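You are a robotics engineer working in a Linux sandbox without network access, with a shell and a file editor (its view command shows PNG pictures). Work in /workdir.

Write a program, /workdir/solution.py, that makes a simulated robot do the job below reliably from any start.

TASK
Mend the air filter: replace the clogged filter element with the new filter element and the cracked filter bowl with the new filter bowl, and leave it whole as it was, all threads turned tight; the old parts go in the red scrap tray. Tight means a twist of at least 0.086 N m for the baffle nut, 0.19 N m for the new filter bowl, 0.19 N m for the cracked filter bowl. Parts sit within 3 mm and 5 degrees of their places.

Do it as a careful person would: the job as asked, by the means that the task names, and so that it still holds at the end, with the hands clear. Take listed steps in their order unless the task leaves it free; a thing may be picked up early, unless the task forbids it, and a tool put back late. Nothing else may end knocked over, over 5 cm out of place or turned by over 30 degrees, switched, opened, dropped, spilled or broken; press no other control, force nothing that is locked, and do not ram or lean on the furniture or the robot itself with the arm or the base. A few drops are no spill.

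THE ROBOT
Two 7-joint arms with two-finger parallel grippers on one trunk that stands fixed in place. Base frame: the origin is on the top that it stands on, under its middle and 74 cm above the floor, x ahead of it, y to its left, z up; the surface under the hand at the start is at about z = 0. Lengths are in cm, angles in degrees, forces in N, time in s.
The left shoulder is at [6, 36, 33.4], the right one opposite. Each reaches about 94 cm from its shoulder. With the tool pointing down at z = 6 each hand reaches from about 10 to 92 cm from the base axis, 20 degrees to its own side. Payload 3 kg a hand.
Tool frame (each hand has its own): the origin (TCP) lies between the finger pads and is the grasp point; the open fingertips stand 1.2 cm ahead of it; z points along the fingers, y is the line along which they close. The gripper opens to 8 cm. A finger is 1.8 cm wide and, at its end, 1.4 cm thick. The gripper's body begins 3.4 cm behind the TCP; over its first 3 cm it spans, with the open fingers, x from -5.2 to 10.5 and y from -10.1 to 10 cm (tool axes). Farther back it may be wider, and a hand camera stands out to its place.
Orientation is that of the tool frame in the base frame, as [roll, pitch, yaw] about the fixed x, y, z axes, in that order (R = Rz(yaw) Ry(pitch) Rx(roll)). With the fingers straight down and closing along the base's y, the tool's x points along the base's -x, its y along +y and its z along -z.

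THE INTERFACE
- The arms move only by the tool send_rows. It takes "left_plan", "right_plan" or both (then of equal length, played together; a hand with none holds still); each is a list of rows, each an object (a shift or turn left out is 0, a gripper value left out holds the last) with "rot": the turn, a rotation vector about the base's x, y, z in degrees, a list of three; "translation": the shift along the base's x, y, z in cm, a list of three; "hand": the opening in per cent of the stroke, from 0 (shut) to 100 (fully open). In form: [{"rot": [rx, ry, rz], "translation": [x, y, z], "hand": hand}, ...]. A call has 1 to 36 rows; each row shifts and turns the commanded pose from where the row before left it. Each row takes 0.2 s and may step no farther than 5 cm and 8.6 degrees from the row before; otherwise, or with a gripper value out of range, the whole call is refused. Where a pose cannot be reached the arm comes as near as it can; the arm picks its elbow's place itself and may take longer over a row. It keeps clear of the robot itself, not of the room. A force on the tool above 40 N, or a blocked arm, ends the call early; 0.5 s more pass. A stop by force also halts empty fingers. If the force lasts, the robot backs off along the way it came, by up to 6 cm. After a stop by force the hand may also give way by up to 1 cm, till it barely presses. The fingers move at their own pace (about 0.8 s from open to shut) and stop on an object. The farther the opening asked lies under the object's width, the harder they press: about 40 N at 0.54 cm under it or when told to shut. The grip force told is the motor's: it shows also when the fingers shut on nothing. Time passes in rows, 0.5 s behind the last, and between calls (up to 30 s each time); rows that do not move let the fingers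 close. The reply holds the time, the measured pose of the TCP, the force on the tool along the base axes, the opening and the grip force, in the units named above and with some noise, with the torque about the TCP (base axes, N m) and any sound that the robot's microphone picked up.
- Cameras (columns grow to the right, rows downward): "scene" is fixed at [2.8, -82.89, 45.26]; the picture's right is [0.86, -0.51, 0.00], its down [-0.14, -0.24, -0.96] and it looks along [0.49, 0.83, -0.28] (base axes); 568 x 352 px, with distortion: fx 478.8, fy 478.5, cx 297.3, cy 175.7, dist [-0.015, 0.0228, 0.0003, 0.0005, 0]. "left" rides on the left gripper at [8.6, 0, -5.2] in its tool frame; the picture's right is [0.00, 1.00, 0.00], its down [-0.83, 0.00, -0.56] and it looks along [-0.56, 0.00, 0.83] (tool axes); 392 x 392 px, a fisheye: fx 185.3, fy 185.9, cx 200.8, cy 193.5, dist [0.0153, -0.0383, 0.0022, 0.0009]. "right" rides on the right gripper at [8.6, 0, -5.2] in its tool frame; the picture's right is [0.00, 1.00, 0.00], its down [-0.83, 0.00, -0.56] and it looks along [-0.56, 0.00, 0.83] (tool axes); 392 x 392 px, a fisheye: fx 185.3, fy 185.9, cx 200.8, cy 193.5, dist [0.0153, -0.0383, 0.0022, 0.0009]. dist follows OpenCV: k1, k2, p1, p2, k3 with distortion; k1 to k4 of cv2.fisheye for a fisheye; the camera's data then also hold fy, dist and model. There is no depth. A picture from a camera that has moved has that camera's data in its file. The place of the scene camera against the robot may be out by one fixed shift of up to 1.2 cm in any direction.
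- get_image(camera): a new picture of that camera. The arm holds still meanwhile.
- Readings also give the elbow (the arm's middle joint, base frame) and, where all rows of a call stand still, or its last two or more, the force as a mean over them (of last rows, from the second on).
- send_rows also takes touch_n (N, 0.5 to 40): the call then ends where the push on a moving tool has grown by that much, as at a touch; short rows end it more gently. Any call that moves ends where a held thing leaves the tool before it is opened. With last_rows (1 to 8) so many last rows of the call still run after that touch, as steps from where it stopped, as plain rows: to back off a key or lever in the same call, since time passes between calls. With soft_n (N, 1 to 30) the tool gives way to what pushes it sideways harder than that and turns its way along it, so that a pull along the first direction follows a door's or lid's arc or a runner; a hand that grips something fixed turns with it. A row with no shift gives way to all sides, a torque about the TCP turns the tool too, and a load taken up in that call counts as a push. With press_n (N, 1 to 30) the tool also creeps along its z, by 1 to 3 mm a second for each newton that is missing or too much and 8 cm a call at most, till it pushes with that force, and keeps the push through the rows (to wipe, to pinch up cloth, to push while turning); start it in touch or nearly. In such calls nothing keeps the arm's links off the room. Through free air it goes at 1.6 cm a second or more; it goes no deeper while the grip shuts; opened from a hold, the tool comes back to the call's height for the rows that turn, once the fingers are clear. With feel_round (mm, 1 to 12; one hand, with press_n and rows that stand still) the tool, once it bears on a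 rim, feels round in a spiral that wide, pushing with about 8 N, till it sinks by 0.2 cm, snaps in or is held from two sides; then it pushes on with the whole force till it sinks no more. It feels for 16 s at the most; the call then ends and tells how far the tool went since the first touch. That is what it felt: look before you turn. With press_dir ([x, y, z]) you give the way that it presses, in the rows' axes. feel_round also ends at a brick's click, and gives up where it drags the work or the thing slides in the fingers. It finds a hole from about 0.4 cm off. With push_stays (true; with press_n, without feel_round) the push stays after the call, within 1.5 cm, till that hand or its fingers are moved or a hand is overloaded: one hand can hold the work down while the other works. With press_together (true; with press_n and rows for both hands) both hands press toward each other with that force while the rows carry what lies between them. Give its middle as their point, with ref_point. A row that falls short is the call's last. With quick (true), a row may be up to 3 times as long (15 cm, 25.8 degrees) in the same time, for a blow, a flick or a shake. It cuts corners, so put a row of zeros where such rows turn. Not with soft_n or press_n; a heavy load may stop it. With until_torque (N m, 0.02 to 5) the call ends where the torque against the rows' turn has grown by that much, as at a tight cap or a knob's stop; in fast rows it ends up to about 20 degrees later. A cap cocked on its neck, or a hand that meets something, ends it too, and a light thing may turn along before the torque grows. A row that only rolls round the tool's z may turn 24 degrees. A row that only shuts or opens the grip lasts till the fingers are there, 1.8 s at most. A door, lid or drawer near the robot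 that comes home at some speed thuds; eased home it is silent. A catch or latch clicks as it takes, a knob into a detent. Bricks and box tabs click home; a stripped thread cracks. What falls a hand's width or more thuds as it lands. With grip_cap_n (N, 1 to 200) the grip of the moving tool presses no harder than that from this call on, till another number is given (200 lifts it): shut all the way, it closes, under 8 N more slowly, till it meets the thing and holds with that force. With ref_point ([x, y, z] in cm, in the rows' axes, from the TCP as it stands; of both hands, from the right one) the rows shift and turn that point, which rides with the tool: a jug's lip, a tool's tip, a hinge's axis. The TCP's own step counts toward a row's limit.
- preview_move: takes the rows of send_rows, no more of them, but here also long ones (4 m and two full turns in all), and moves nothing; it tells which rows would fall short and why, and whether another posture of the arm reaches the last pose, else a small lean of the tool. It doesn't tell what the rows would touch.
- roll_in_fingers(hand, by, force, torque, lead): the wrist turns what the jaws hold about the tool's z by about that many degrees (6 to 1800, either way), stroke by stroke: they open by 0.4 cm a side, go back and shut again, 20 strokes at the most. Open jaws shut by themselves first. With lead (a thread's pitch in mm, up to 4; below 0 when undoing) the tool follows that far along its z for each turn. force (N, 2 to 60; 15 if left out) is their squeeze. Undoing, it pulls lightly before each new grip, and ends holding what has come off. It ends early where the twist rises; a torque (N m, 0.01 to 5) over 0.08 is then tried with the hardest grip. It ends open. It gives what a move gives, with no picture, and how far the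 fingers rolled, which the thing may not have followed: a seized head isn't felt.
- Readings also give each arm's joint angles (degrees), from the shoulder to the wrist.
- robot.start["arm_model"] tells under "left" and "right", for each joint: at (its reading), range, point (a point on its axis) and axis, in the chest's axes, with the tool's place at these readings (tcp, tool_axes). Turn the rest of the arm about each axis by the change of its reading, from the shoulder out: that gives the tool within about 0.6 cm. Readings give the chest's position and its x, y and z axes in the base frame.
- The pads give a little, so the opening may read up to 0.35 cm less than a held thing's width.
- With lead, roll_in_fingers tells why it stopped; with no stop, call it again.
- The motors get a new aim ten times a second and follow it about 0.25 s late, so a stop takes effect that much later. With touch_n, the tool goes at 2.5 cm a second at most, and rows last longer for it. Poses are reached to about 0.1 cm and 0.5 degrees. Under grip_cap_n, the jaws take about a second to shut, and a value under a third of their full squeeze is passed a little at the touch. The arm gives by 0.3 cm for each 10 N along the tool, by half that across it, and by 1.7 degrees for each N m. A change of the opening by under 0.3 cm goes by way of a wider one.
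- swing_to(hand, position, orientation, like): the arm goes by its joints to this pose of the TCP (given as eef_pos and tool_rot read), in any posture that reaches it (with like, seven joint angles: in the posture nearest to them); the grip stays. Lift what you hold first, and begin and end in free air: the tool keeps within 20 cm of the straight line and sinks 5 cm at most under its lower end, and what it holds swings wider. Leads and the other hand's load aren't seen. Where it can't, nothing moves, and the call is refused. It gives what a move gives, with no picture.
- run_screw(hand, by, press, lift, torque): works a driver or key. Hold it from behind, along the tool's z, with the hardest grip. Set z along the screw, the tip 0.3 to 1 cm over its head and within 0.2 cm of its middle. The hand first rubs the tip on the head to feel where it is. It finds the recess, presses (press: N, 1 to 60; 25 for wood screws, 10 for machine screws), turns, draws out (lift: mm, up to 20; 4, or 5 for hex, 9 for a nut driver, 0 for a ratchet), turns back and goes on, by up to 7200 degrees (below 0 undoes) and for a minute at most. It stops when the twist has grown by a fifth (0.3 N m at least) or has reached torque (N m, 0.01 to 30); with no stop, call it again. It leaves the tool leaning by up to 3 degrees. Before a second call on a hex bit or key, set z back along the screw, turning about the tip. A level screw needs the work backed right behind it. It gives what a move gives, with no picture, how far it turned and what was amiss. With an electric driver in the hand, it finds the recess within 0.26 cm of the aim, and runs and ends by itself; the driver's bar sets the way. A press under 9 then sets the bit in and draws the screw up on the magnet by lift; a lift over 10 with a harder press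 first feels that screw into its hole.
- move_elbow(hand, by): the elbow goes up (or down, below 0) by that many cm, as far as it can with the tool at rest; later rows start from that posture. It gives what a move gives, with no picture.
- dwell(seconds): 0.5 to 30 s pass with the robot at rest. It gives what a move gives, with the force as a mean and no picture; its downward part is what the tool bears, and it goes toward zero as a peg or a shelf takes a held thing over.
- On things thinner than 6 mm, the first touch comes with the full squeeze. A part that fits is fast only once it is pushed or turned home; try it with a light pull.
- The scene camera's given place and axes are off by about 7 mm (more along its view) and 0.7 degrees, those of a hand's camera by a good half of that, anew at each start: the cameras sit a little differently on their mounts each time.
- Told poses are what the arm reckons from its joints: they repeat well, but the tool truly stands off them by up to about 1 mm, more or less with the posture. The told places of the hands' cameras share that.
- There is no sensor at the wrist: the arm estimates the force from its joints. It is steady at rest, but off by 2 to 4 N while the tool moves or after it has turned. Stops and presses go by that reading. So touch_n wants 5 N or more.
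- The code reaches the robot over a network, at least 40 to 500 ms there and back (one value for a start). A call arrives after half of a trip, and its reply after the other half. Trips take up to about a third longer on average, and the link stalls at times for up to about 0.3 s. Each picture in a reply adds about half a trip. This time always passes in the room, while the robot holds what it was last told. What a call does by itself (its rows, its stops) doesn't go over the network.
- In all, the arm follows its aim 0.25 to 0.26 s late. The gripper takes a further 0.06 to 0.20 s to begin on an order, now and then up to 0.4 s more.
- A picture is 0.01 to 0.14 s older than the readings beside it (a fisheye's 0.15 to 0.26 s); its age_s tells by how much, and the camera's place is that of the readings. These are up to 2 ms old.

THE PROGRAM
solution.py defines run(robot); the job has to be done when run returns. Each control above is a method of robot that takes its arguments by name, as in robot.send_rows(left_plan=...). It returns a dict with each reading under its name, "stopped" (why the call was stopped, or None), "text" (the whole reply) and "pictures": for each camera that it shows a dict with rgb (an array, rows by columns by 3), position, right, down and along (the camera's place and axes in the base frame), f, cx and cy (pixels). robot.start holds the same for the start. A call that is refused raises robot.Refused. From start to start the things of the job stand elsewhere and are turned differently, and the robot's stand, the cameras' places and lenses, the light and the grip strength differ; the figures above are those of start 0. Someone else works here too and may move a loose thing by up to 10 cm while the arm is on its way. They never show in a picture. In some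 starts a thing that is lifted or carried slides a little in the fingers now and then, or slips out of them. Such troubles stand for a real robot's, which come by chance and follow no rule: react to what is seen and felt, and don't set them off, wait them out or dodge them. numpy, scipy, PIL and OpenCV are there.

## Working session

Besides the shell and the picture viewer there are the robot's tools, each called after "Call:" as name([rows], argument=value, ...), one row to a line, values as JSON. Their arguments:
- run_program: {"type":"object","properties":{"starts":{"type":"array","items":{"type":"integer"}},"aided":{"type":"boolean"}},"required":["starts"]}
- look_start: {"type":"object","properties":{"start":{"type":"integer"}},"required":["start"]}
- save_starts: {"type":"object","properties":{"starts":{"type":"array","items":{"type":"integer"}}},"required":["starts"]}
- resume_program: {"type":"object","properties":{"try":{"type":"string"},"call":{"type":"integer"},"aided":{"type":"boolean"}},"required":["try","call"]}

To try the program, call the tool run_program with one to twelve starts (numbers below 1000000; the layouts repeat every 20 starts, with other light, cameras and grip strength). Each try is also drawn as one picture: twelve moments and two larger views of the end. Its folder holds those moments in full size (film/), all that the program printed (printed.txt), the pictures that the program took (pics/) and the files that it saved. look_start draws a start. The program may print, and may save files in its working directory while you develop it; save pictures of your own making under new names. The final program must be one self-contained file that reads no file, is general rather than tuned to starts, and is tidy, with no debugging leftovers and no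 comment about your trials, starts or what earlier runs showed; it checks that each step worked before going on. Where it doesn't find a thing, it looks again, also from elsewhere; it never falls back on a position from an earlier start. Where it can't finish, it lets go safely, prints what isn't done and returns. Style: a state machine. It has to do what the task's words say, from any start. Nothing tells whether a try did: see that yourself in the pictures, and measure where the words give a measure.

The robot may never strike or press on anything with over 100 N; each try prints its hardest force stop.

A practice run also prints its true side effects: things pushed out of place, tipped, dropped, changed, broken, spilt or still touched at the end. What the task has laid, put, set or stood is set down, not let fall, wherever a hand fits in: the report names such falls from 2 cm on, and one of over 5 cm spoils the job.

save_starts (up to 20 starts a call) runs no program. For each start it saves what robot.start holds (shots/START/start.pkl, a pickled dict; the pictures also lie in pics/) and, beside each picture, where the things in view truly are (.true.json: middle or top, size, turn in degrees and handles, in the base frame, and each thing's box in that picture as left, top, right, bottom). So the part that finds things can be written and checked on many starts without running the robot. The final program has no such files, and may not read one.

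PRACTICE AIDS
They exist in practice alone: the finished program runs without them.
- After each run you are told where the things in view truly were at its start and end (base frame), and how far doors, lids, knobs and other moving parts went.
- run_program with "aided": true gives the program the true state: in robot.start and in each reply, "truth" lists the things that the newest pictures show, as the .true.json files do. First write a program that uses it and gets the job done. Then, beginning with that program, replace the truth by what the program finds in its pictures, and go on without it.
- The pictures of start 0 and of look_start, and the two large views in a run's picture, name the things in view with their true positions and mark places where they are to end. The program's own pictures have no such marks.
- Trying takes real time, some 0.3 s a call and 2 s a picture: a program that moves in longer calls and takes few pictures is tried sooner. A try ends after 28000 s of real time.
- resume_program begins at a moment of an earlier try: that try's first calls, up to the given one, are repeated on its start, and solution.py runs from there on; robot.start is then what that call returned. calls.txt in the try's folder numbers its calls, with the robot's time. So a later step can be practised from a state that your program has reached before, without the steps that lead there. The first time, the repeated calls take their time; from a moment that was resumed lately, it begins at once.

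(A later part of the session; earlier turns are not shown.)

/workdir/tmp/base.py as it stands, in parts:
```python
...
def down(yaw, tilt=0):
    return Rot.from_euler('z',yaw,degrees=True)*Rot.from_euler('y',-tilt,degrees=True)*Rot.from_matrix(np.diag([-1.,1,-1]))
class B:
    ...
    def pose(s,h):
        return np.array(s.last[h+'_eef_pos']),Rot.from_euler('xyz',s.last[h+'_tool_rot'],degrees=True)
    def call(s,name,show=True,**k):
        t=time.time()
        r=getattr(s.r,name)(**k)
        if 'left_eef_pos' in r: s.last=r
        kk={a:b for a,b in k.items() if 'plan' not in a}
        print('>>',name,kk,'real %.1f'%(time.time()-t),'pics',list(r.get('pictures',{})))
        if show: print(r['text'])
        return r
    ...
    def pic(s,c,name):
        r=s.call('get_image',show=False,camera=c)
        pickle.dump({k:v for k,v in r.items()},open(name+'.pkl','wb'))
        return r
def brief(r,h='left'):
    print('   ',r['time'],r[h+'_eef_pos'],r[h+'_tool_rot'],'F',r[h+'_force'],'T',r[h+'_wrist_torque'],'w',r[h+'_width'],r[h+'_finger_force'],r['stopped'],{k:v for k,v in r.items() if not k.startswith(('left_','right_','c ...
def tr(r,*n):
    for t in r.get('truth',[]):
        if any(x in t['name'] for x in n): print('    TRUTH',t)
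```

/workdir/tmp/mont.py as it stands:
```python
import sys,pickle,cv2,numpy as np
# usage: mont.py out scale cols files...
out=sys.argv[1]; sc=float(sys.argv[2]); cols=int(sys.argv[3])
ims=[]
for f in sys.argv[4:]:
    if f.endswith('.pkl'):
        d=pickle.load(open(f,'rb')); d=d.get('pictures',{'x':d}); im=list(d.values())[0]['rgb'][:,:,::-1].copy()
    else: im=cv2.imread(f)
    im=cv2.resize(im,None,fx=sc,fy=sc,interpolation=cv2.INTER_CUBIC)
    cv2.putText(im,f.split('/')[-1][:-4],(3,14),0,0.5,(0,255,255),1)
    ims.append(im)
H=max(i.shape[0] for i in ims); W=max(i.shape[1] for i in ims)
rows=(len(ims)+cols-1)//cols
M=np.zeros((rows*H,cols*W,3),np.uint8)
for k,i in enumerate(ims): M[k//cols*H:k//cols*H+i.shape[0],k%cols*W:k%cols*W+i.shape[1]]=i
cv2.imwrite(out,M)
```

Call:
resume_program(try="004_start0", call=19, aided=true)

```text
start 0: the program ran to its end; ended at 174 s after 26 calls; force stops 0; side effects: none; picture: runs/005_start0/film.png
truly, at the start (base frame, cm): new filter element middle [50.5, 12.1, 1.6], turned 72.0 degrees; new filter bowl middle [23.9, -2.9, 4.3], turned 43.0 degrees; cracked filter bowl middle [32.0, 16.0, 13.3], turned -90.0 degrees; red scrap tray top [32.0, -15.0, 0.4], turned -90.0 degrees; leaflet middle [65.7, 12.3, 13.3], turned -88.0 degrees
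truly, at the end (base frame, cm): new filter element middle [50.5, 12.1, 1.6], turned 72.0 degrees; baffle nut middle [32.0, 16.0, 14.4], turned -90.0 degrees; new filter bowl middle [23.9, -2.9, 4.3], turned 43.0 degrees; clogged filter element middle [32.0, 16.0, 12.0], turned -90.0 degrees; cracked filter bowl middle [33.9, -18.0, 4.7], turned -87.0 degrees; red scrap tray top [32.0, -15.0, 0.4], turned -90.0 degrees; leaflet middle [65.7, 12.3, 13.3], turned -88.0 degrees; red scrap tray middle [32.0, -15.0, 1.3], turned -90.0 degrees
.2]}
    TRUTH {'name': 'baffle nut', 'centre': [32.0, 16.0, 14.4], 'size': [3.3, 3.3, 1.6], 'yaw': -90.0, 'tilt': 0, 'foot_top_z': [13.6, 15.2]}
    TRUTH {'name': 'new filter bowl', 'centre': [23.9, -2.9, 4.3], 'size': [4.4, 4.4, 8.6], 'yaw': 43.0, 'tilt': 0, 'foot_top_z': [0.0, 8.6]}
    TRUTH {'name': 'clogged filter element', 'centre': [32.0, 16.0, 12.0], 'size': [2.6, 2.6, 3.2], 'yaw': -90.0, 'tilt': 0, 'foot_top_z': [10.4, 13.6]}
    TRUTH {'name': 'cracked filter bowl', 'centre': [33.9, -18.0, 4.7], 'size': [4.4, 4.4, 8.6], 'yaw': -87.0, 'tilt': 0, 'foot_top_z': [0.4, 9.0]}
    TRUTH {'name': 'red scrap tray', 'top': [32.0, -15.0, 0.4], 'size': [14.2, 12.2], 'yaw': -90.0}
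    TRUTH {'name': 'leaflet', 'centre': [65.7, 12.3, 13.3], 'size': [42.0, 19.3, 26.5], 'yaw': -88.0, 'tilt': 0, 'foot_top_z': [0.0, 26.5]}
    TRUTH {'name': 'red scrap tray', 'centre': [32.0, -15.0, 1.3], 'size': [15.0, 13.0, 2.5], 'yaw': -90.0, 'tilt': 0, 'foot_top_z': [0.0, 2.5]}
>> send_rows {} real 0.5 pics []
   at [31.99, 15.95, 14.43] [180.0, -0.1, 179.8] want [32.  16.  14.5] F [-3.2, 1.2, -1.9] w 8.0 [16.6, -16.1, 25.2, 168.7, 15.3, 26.8, 26.9] t 161.5
>> get_image {'camera': 'left'} real 0.7 pics ['left']
>> send_rows {} real 0.6 pics []
   at [31.96, 16.03, 20.02] [-179.9, 0.1, -179.7] want [32 16 20] F [-0.9, 0.5, -2.3] w 8.0 [18.3, -28.0, 22.7, 167.0, 16.4, 40.2, 26.3] t 162.6
>> send_rows {} real 0.9 pics []
   at [37.07, 15.97, 17.99] [-180.0, -0.3, 179.8] want [37 16 18] F [-1.3, -0.4, -2.0] w 8.0 [12.2, -15.5, 22.5, 160.6, 10.6, 34.5, 24.9] t 163.7
>> get_image {'camera': 'left'} real 0.7 pics ['left']
>> send_rows {} real 0.5 pics []
   at [40.65, 16.01, 17.99] [180.0, -0.2, -179.8] want [40.6 16.  18. ] F [-3.0, 0.3, -3.6] w 8.0 [9.2, -10.1, 21.8, 155.4, 6.8, 34.4, 25.3] t 164.5
>> get_image {'camera': 'left'} real 0.7 pics ['left']
>> send_rows {} real 0.9 pics []
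   at [32.05, 15.96, 20.12] [179.8, 0.5, 180.0] want [32 16 20] F [-1.8, 1.3, -2.7] w 8.0 [18.0, -28.1, 23.2, 166.9, 16.0, 40.1, 26.3] t 166.6
>> send_rows {} real 1.5 pics []
   at [32.03, 15.97, 17.95] [179.8, -0.1, 90.0] want [32 16 18] F [-2.9, 2.1, -2.8] w 8.0 [33.3, -22.4, 5.2, 168.1, 3.2, 34.2, -54.6] t 169.6
>> get_image {'camera': 'left'} real 1.0 pics ['left']
>> get_image {'camera': 'scene'} real 0.6 pics ['scene']
>> send_rows {} real 1.7 pics []
   at [31.95, 16.0, 19.92] [-179.7, 0.2, 179.9] want [32 16 20] F [-1.9, 0.9, -2.3] w 8.0 [18.8, -27.8, 22.2, 167.2, 16.2, 39.7, 25.9] t 173.5
```

```bash
cd /workdir; R=runs/005_start0; head -50 $R/printed.txt | cut -c1-250; cat $R/calls.txt | tail -30;  python3 tmp/mont.py tmp/b.png 2 2 $R/{b1,b2,b3,b4}.pkl; python3 tmp/mont.py tmp/a.png 2 2 $R/{a1,a2,a3,b5}.pkl
```

```text
['stopped', 'text', 'time', 'left_eef_pos', 'left_tool_rot', 'left_force', 'left_wrist_torque', 'left_width', 'left_finger_force', 'left_joint angles', 'left_elbow', 'right_eef_pos', 'right_tool_rot', 'right_force', 'right_wrist_torque', 'right_width
>> dwell {'seconds': 0.5} real 1.6 pics []
    145.6 [31.91, 15.88, 15.84] [177.6, 1.0, -179.5] F [0.4, -0.7, -1.2] T [0.26, 0.29, 0.01] w 4.42 20.2 None {}
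>> send_rows {} real 1.6 pics []
   at [32.01, 15.97, 16.62] [179.7, -0.2, -180.0] want [32.  16.  16.5] F [1.4, 0.0, -1.0] w 4.42 [17.3, -20.9, 24.3, 168.0, 15.6, 32.5, 26.9] t 146.6
>> send_rows {} real 1.5 pics []
   at [32.01, 16.07, 23.97] [179.9, 0.2, 180.0] want [32 16 24] F [2.0, -0.5, -0.7] w 4.42 [18.7, -34.2, 21.0, 164.5, 15.3, 48.8, 26.1] t 148.0
>> get_image {'camera': 'left'} real 1.0 pics ['left']
    TRUTH {'name': 'new filter element', 'centre': [50.5, 12.1, 1.6], 'size': [2.6, 2.6, 3.2], 'yaw': 72.0, 'tilt': 0, 'foot_top_z': [0.0, 3.2]}
    TRUTH {'name': 'baffle nut', 'centre': [32.0, 16.0, 14.4], 'size': [3.3, 3.3, 1.6], 'yaw': -90.0, 'tilt': 0, 'foot_top_z': [13.6, 15.2]}
    TRUTH {'name': 'new filter bowl', 'centre': [23.9, -2.9, 4.3], 'size': [4.4, 4.4, 8.6], 'yaw': 43.0, 'tilt': 0, 'foot_top_z': [0.0, 8.6]}
    TRUTH {'name': 'clogged filter element', 'centre': [32.0, 16.0, 12.0], 'size': [2.6, 2.6, 3.2], 'yaw': -90.0, 'tilt': 0, 'foot_top_z': [10.4, 13.6]}
    TRUTH {'name': 'cracked filter bowl', 'centre': [31.9, 16.0, 22.4], 'size': [4.4, 4.4, 8.6], 'yaw': -88.0, 'tilt': 2, 'foot_top_z': [18.0, 26.8]}
    TRUTH {'name': 'red scrap tray', 'top': [32.0, -15.0, 0.4], 'size': [14.2, 12.2], 'yaw': -90.0}
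    TRUTH {'name': 'leaflet', 'centre': [65.7, 12.3, 13.3], 'size': [42.0, 19.3, 26.5], 'yaw': -88.0, 'tilt': 0, 'foot_top_z': [0.0, 26.5]}
    TRUTH {'name': 'red scrap tray', 'centre': [32.0, -15.0, 1.3], 'size': [15.0, 13.0, 2.5], 'yaw': -90.0, 'tilt': 0, 'foot_top_z': [0.0, 2.5]}
>> send_rows {} real 2.5 pics []
   at [33.98, -18.12, 23.9] [-179.6, 0.0, -179.9] want [ 34 -18  24] F [-0.7, 0.7, -1.1] w 4.42 [26.6, 20.0, 38.7, 111.5, -15.2, 53.2, 72.8] t 150.4
>> send_rows {} real 1.4 pics []
   at [33.98, -17.96, 7.98] [179.8, 0.0, -180.0] want [ 34 -18   8] F [1.1, -0.4, 3.1] w 4.42 [34.5, 36.2, 28.5, 112.9, -27.4, 37.8, 80.5] t 151.8
>> send_rows {'touch_n': 5} real 2.1 pics []
STOP stopped in row 8 (left hand): the force on the tool changed by as much as was asked; the commanded pose now lies on the row's line, as far along as the tool got
   at [34.07, -17.99, 6.19] [179.8, 0.0, -179.9] want [ 34 -18   5] F [0.6, 0.0, -3.2] w 4.42 [35.7, 38.3, 27.0, 112.1, -28.5, 36.4, 81.2] t 154.1
    154.1 [34.07, -17.99, 6.19] [179.8, 0.0, -179.9] F [0.6, 0.0, -3.2] T [0.04, 0.14, -0.13] w 4.42 20.1 stopped in row 8 (left hand): the force on the tool changed by as much as was asked; the commanded pose now lies on the row's line, as far along
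>> get_image {'camera': 'left'} real 1.2 pics ['left']
    TRUTH {'name': 'cracked filter bowl', 'centre': [33.9, -18.0, 4.7], 'size': [4.4, 4.4, 8.6], 'yaw': -87.0, 'tilt': 0, 'foot_top_z': [0.4, 9.0]}
>> send_rows {} real 0.8 pics []
    155.3 [33.99, -17.96, 6.2] [179.8, 0.0, -179.9] F [2.0, 0.4, -1.7] T [-0.03, 0.19, -0.23] w 8.0 0.0 None {}
>> send_rows {} real 0.9 pics []
   at [34.0, -17.99, 24.02] [-179.7, -0.1, -180.0] want [ 34 -18  24] F [-2.2, 0.7, -2.6] w 8.0 [28.8, 19.1, 36.1, 111.6, -13.7, 53.2, 71.6] t 157.1
>> get_image {'camera': 'left'} real 0.9 pics ['left']
    TRUTH {'name': 'cracked filter bowl', 'centre': [33.9, -18.0, 4.7], 'size': [4.4, 4.4, 8.6], 'yaw': -87.0, 'tilt': 0, 'foot_top_z': [0.4, 9.0]}
>> send_rows {} real 1.2 pics []
   at [31.95, 16.01, 23.96] [-179.6, 0.0, 179.9] want [32 16 24] F [-1.9, -1.2, -2.5] w 8.0 [18.7, -34.3, 20.9, 164.5, 15.9, 48.8, 25.5] t 159.6
>> send_rows {} real 0.6 pics []
   at [32.08, 16.02, 18.13] [179.6, 0.2, 179.9] want [32 16 18] F [-0.4, 0.2, -2.8] w 8.0 [17.5, -24.2, 23.9, 167.6, 15.7, 35.8, 26.6] t 160.6
>> get_image {'camera': 'left'} real 0.9 pics ['left']
    TRUTH {'name': 'new filter element', 'centre': [50.5, 12.1, 1.6], 'size': [2.6, 2.6, 3.2], 'yaw': 72.0, 'tilt': 0, 'foot_top_z': [0.0, 3.2]}
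    TRUTH {'name': 'baffle nut', 'centre': [32.0, 16.0, 14.4], 'size': [3.3, 3.3, 1.6], 'yaw': -90.0, 'tilt': 0, 'foot_top_z': [13.6, 15.2]}
    TRUTH {'name': 'new filter bowl', 'centre': [23.9, -2.9, 4.3], 'size': [4.4, 4.4, 8.6], 'yaw': 43.0, 'tilt': 0, 'foot_top_z': [0.0, 8.6]}
    TRUTH {'name': 'clogged filter element', 'centre': [32.0, 16.0, 12.0], 'size': [2.6, 2.6, 3.2], 'yaw': -90.0, 'tilt': 0, 'foot_top_z': [10.4, 13.6]}
    TRUTH {'name': 'cracked filter bowl', 'centre': [33.9, -18.0, 4.7], 'size': [4.4, 4.4, 8.6], 'yaw': -87.0, 'tilt': 0, 'foot_top_z': [0.4, 9.0]}
    TRUTH {'name': 'red scrap tray', 'top': [32.0, -15.0, 0.4], 'size': [14.2, 12.2], 'yaw': -90.0}
    TRUTH {'name': 'leaflet', 'centre': [65.7, 12.3, 13.3], 'size': [42.0, 19.3, 26.5], 'yaw': -88.0, 'tilt': 0, 'foot_top_z': [0.0, 26.5]}
    TRUTH {'name': 'red scrap tray', 'centre': [32.0, -15.0, 1.3], 'size': [15.0, 13.0, 2.5], 'yaw': -90.0, 'tilt': 0, 'foot_top_z': [0.0, 2.5]}
>> send_rows {} real 0.5 pics []
   at [31.99, 15.95, 14.43] [180.0, -0.1, 179.8] want [32.  16.  14.5] F [-3.2, 1.2, -1.9] w 8.0 [16.6, -16.1, 25.2, 168.7, 15.3, 26.8, 26.9] t 161.5
>> get_image {'camera': 'left'} real 0.7 pics ['left']
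>> send_rows {} real 0.6 pics []
   at [31.96, 16.03, 20.02] [-179.9, 0.1, -179.7] want [32 16 20] F [-0.9, 0.5, -2.3] w 8.0 [18.3, -28.0, 22.7, 167.0, 16.4, 40.2, 26.3] t 162.6
16 104.2 s get_image
17 125.4 s roll_in_fingers
18 125.5 s get_image
19 144.6 s roll_in_fingers
20 145.6 s dwell
21 146.6 s send_rows
22 148.0 s send_rows
23 148.0 s get_image
24 150.4 s send_rows
25 151.8 s send_rows
26 154.1 s send_rows
27 154.1 s get_image
28 155.3 s send_rows
29 157.1 s send_rows
30 157.2 s get_image
31 159.6 s send_rows
32 160.6 s send_rows
33 160.6 s get_image
34 161.5 s send_rows
35 161.6 s get_image
36 162.6 s send_rows
37 163.7 s send_rows
38 163.7 s get_image
39 164.5 s send_rows
40 164.6 s get_image
41 166.6 s send_rows
42 169.6 s send_rows
43 169.6 s get_image
44 169.7 s get_image
45 173.5 s send_rows
```

View /workdir/tmp/b.png

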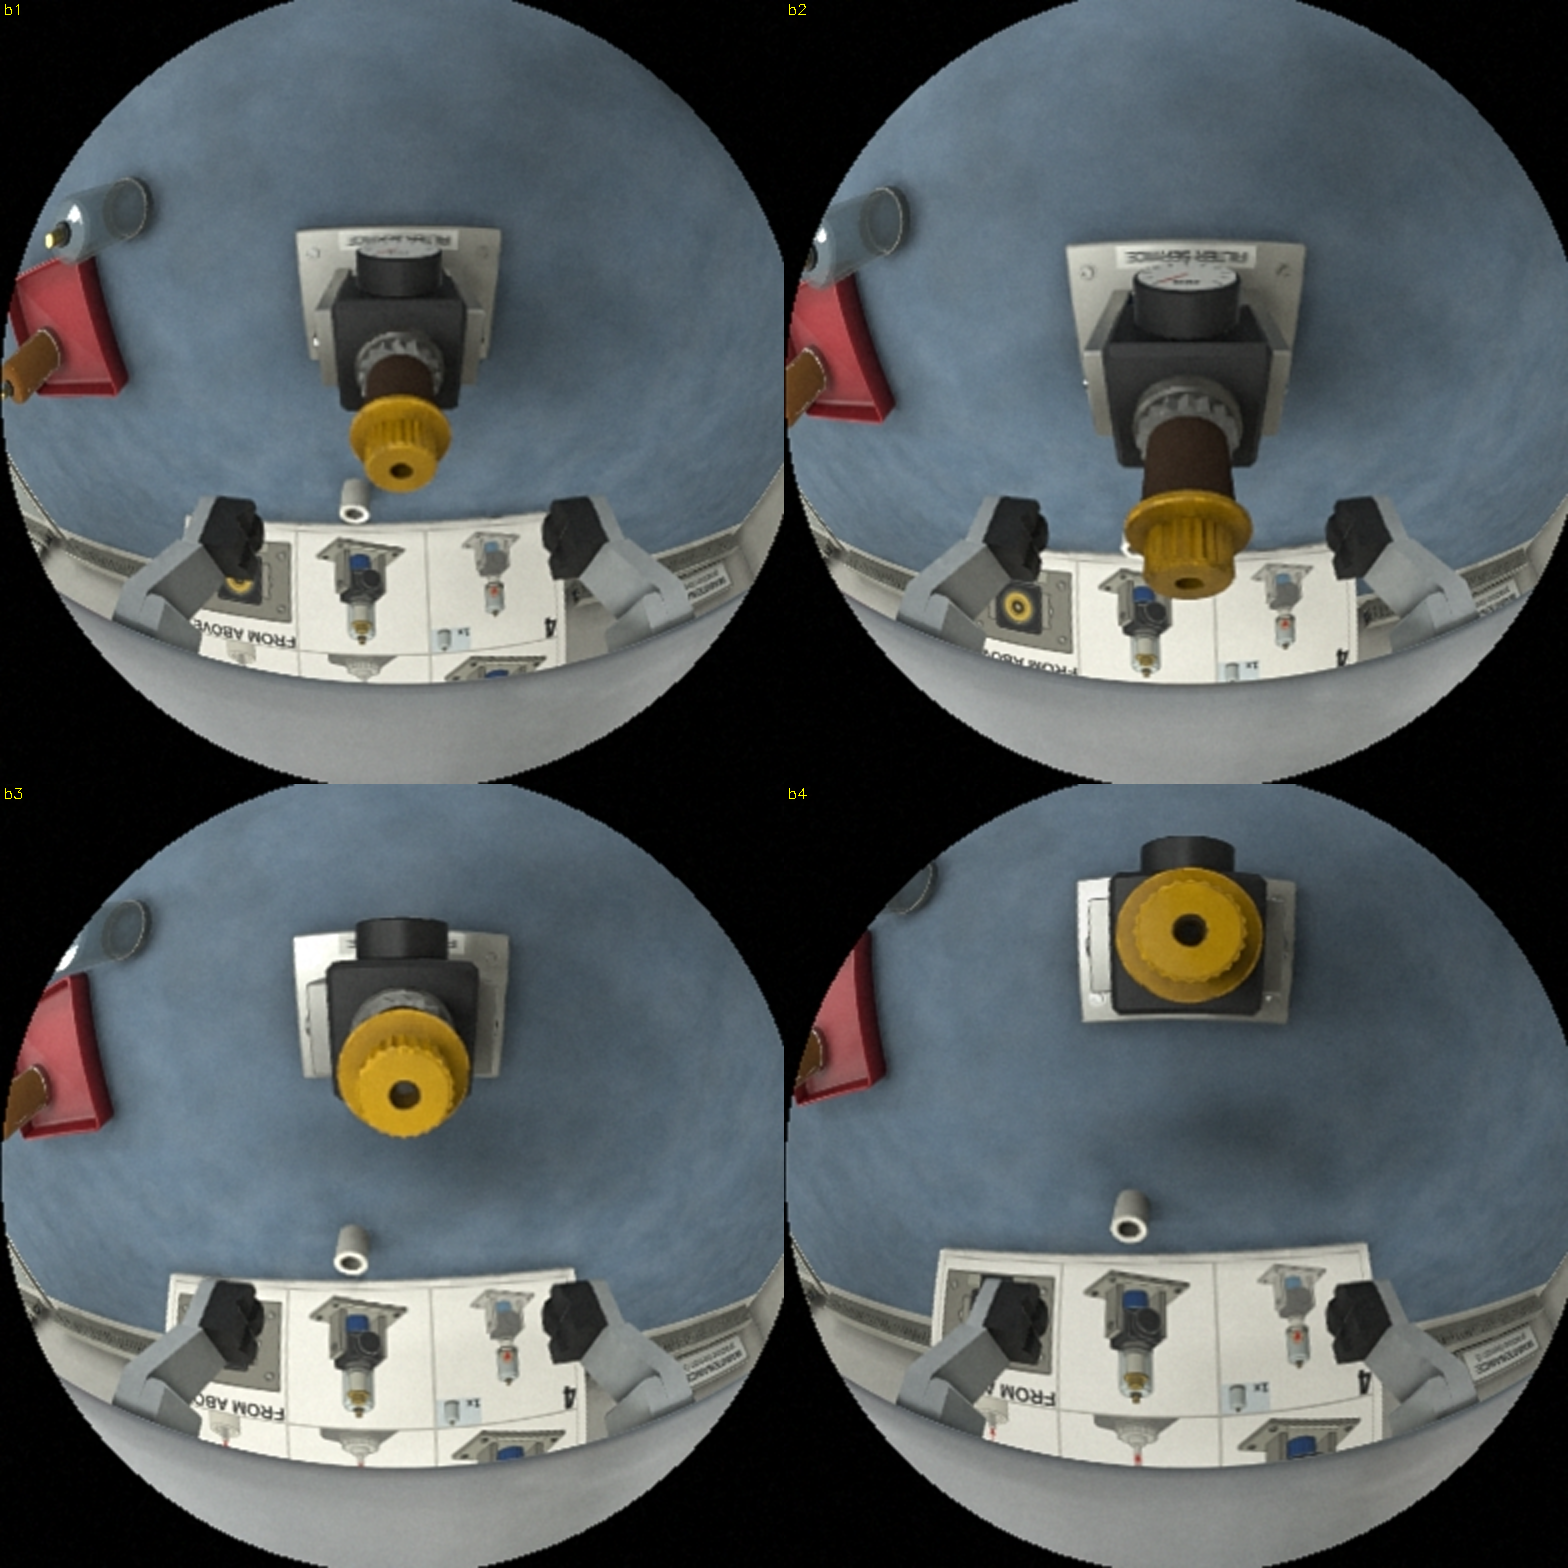

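View /workdir/tmp/a.png

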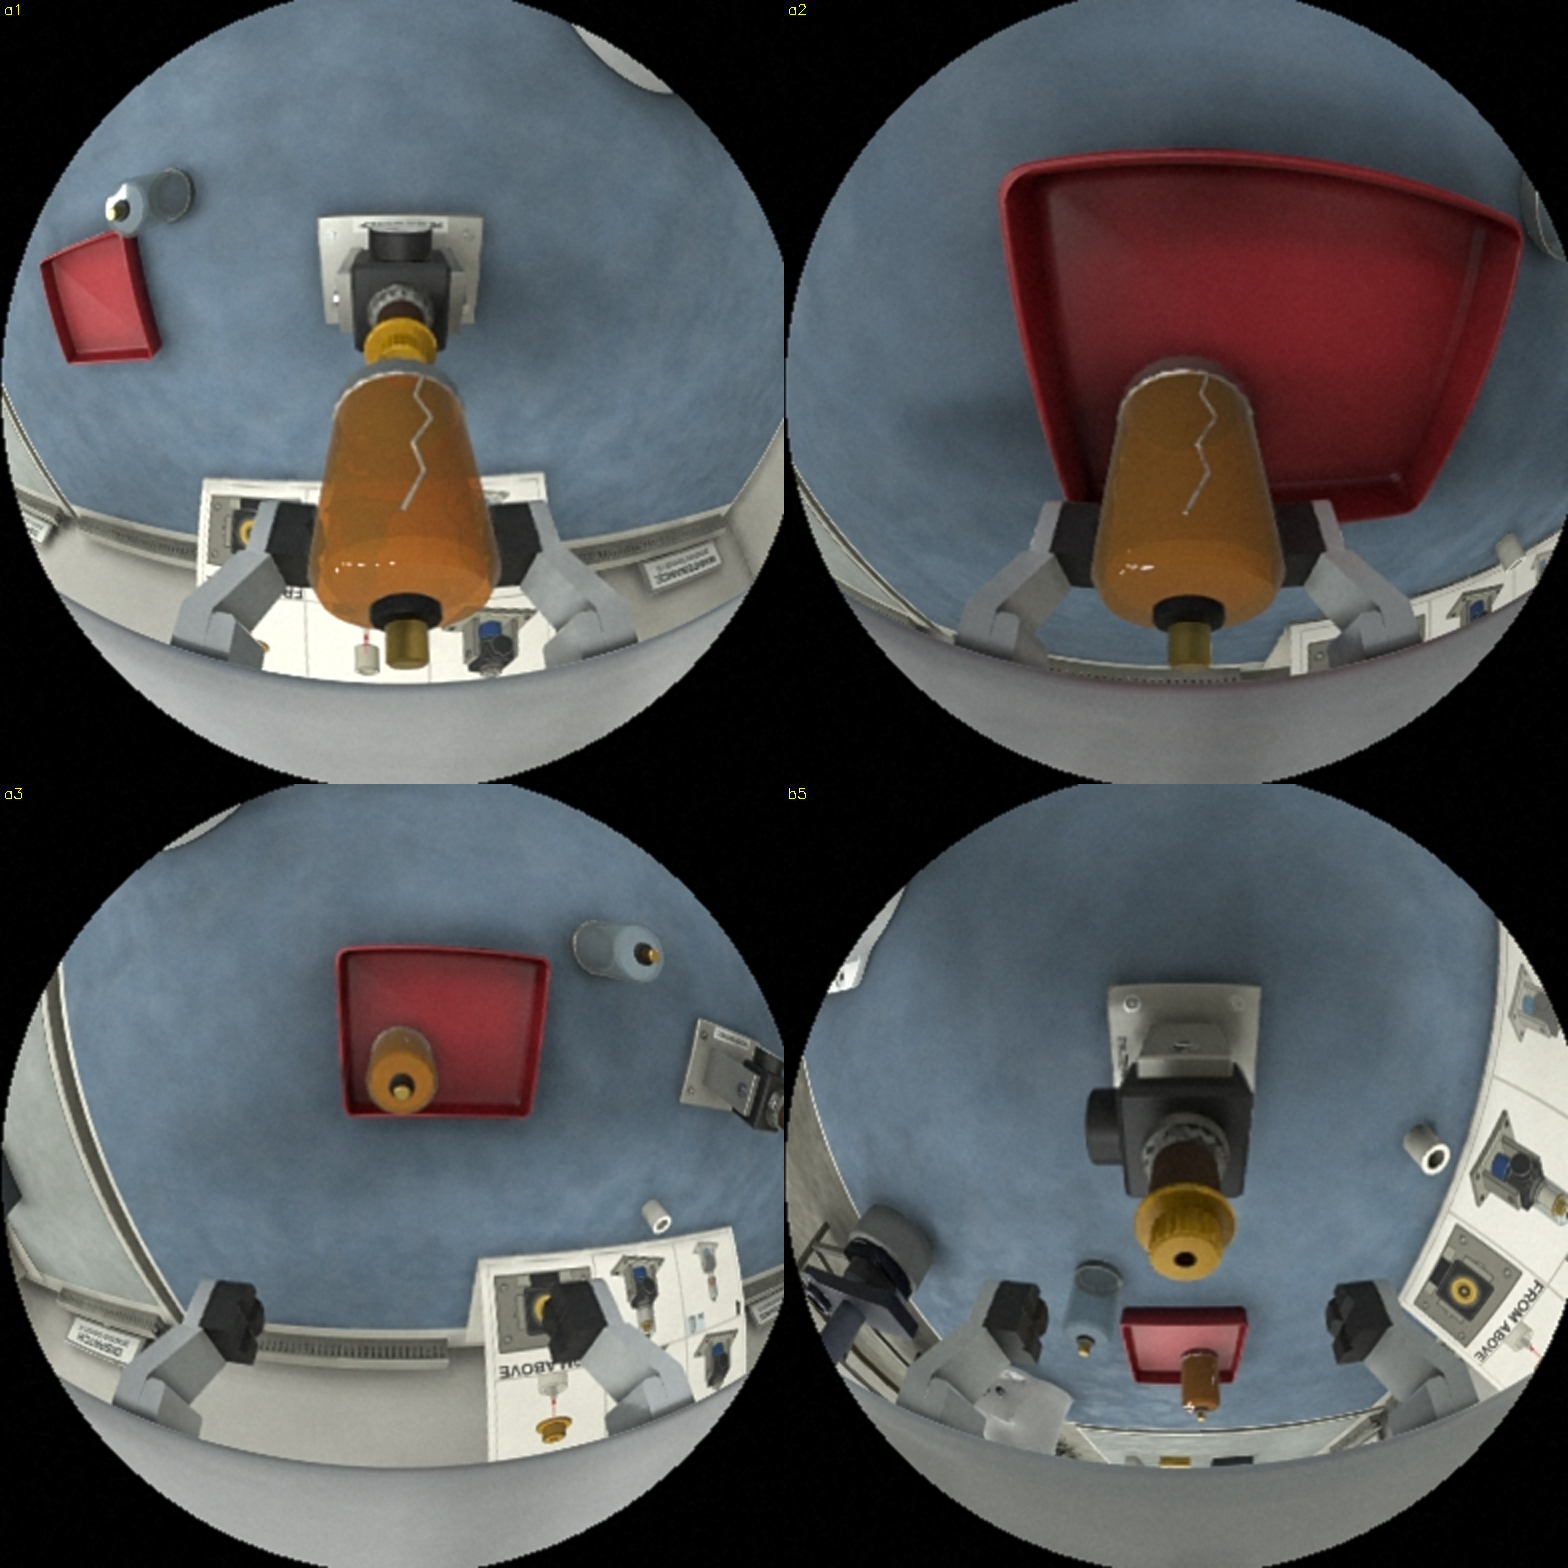

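```bash
cd /workdir; cat >> tmp/base.py <<'E'
class C(B):
    "keeps the commanded pose"
    def __init__(s,robot,h='left'):
        super().__init__(robot); s.h=h; s.sync()
    def sync(s): s.p,s.R=s.pose(s.h)
    def rows(s,rows,tag='',**k):
        r=s.call('send_rows',show=False,**{s.h+'_plan':rows},**k)
        for w in rows:
            s.p=s.p+np.array(w.get('translation',[0,0,0])); s.R=Rot.from_rotvec(w.get('rot',[0,0,0]),degrees=True)*s.R
        p,R=s.pose(s.h)
        brief(r,s.h); print('       ',tag,'err',np.round(p-s.p,2),np.round((R*s.R.inv()).as_rotvec(degrees=True),1),r[s.h+'_joint angles'])
        if r['stopped']: s.sync()
        return r
    def go(s,p,R=None,hand=None,step=4.,rs=8.,still=0,**k):
        if R is None: R=s.R
        d=np.array(p,float)-s.p; rv=(R*s.R.inv()).as_rotvec(degrees=True)
        n=int(max(1,np.ceil(np.linalg.norm(d)/step),np.ceil(np.linalg.norm(rv)/rs)))
        rows=[dict(translation=(d/n).tolist(),rot=(rv/n).tolist()) for i in range(n)]+[{}]*still
        if hand is not None: rows[0]['hand']=hand
        return s.rows(rows,**k)
    def roll(s,deg,rs=23,**k):
        n=int(np.ceil(abs(deg)/rs)); z=-s.R.as_matrix()[:,2]
        return s.rows([dict(rot=(z*deg/n).tolist()) for i in range(n)],**k)
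    def grip(s,v,**k): return s.rows([{'hand':v}],**k)
E
cat tmp/base.py > solution.py; cat >> solution.py <<'E'
def run(robot):
    b=C(robot)
    b.call('dwell',seconds=0.5,show=False); b.sync()
    b.go([32,16,22],down(0))
    for d in [(1,0,0),(-1,0,0),(.1,0,0),(.1,0,0),(-.1,0,0),(-.1,0,0),(0,.05,0),(0,.05,0),(0,-.1,0),(0,0,-.1),(0,0,.1)]:
        b.go(b.p+d)
    b.rows([{}]*5)
    b.go([40,10,25]); b.go([32,16,22]); b.rows([{}]*5)
    b.roll(90); b.roll(-180); b.rows([{}]*5)
    b.go([32,16,15.25],step=2,hand=55); b.rows([{}]*2)
    b.pic('left','a0')
    for i in range(8):
        b.grip(0,grip_cap_n=30)
        if i==0: b.pic('left','a1')
        b.roll(180); 
        r=b.pic('left','u%d'%i); tr(r,'nut')
        z0=b.last['left_eef_pos'][2]
        r=b.go(b.p+[0,0,.25],still=2)
        dz=b.last['left_eef_pos'][2]-z0
        print('DZ',dz)
        r=b.pic('left','v%d'%i); tr(r,'nut')
        if dz>0.19: break
        b.go(b.p+[0,0,-.19])
        b.grip(45)
        b.roll(-180)
E
```

```text
(no output)
```

Call:
resume_program(try="005_start0", call=45, aided=true)

```text
start 0: the program ran to its end; ended at 271 s after 88 calls; force stops 0; side effects: none; picture: runs/006_start0/film.png
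truly, at the start (base frame, cm): new filter element middle [50.5, 12.1, 1.6], turned 72.0 degrees; new filter bowl middle [23.9, -2.9, 4.3], turned 43.0 degrees; cracked filter bowl middle [32.0, 16.0, 13.3], turned -90.0 degrees; red scrap tray top [32.0, -15.0, 0.4], turned -90.0 degrees; leaflet middle [65.7, 12.3, 13.3], turned -88.0 degrees
truly, at the end (base frame, cm): new filter element middle [50.5, 12.1, 1.6], turned 72.0 degrees; baffle nut middle [32.0, 16.0, 14.8], turned -94.0 degrees; new filter bowl middle [23.9, -2.9, 4.3], turned 43.0 degrees; clogged filter element middle [32.0, 16.0, 12.0], turned -90.0 degrees; cracked filter bowl middle [33.9, -18.0, 4.7], turned -87.0 degrees; red scrap tray top [32.0, -15.0, 0.4], turned -90.0 degrees; leaflet middle [65.7, 12.3, 13.3], turned -88.0 degrees; red scrap tray middle [32.0, -15.0, 1.3], turned -90.0 degrees
.37] w 2.11 27.7 None {}
         err [ 0.01 -0.03 -0.03] [-0.5 -0.   0.4] [7.1, -20.8, 36.8, 168.1, 25.1, 30.9, 110.6]
>> send_rows {} real 1.0 pics []
    258.4 [32.01, 15.97, 15.64] [-179.9, -0.5, -89.4] F [0.2, -0.6, -0.6] T [0.12, 0.02, -0.35] w 3.62 0.1 None {}
         err [ 0.01 -0.03 -0.03] [-0.5 -0.1  0.6] [7.1, -20.8, 36.8, 168.1, 25.1, 30.9, 110.9]
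>> send_rows {} real 1.2 pics []
    260.6 [31.98, 16.01, 15.64] [-179.9, -0.2, 89.7] F [-1.5, -0.2, -4.8] T [-0.21, -0.36, -0.01] w 3.62 0.1 None {}
         err [-0.02  0.01 -0.03] [ 0.2  0.1 -0.3] [35.4, -17.6, 2.6, 168.7, 1.4, 29.1, -53.7]
>> send_rows {'grip_cap_n': 30} real 1.0 pics []
    261.9 [32.01, 16.01, 15.64] [-179.8, -0.2, 89.9] F [-1.2, -2.5, -3.5] T [-0.04, -0.22, 0.01] w 2.14 26.5 None {}
         err [ 0.01  0.01 -0.03] [ 0.2  0.2 -0.1] [35.4, -17.5, 2.6, 168.7, 1.6, 29.2, -53.6]
>> send_rows {} real 2.6 pics []
    264.2 [32.0, 16.02, 15.67] [-179.7, -0.4, -89.9] F [-1.7, -1.1, -0.7] T [0.06, -0.11, -0.34] w 2.14 27.1 None {}
         err [ 0.    0.02 -0.  ] [-0.4 -0.3  0.1] [7.2, -21.0, 36.7, 168.3, 25.1, 30.8, 110.4]
>> get_image {'camera': 'left'} real 1.0 pics ['left']
    TRUTH {'name': 'baffle nut', 'centre': [32.0, 16.0, 14.8], 'size': [3.3, 3.3, 1.6], 'yaw': -93.0, 'tilt': 0, 'foot_top_z': [14.0, 15.6]}
>> send_rows {} real 1.2 pics []
    265.5 [32.0, 16.02, 15.68] [-179.8, -0.5, -90.1] F [-1.1, 0.0, -8.3] T [-0.12, -0.1, -0.3] w 2.14 27.0 None {}
         err [ 0.    0.02 -0.24] [-0.5 -0.2 -0.1] [7.3, -21.0, 36.6, 168.2, 25.0, 30.9, 110.1]
DZ 0.009999999999999787
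>> get_image {'camera': 'left'} real 0.9 pics ['left']
    TRUTH {'name': 'baffle nut', 'centre': [32.0, 16.0, 14.8], 'size': [3.3, 3.3, 1.6], 'yaw': -93.0, 'tilt': 0, 'foot_top_z': [14.0, 15.6]}
>> send_rows {} real 1.3 pics []
    267.1 [32.0, 16.02, 15.68] [-179.8, -0.4, -90.1] F [-1.6, 1.1, -2.1] T [-0.1, -0.08, -0.3] w 2.14 26.8 None {}
         err [ 0.    0.02 -0.05] [-0.4 -0.2 -0.1] [7.2, -21.0, 36.6, 168.2, 25.0, 30.9, 110.2]
>> send_rows {} real 0.9 pics []
    268.9 [32.02, 16.01, 15.72] [-179.8, -0.4, -90.1] F [0.7, -1.1, -1.2] T [0.25, 0.05, -0.36] w 3.62 0.1 None {}
         err [ 0.02  0.01 -0.01] [-0.4 -0.2 -0.1] [7.2, -21.1, 36.6, 168.2, 25.0, 31.0, 110.2]
>> send_rows {} real 1.8 pics []
    271.0 [31.98, 16.03, 15.68] [-179.9, -0.2, 89.7] F [-1.9, -0.5, -3.8] T [-0.24, -0.23, 0.18] w 3.62 0.1 None {}
         err [-0.02  0.03 -0.05] [ 0.2  0.1 -0.3] [35.4, -17.8, 2.6, 168.8, 1.5, 29.2, -53.7]
```

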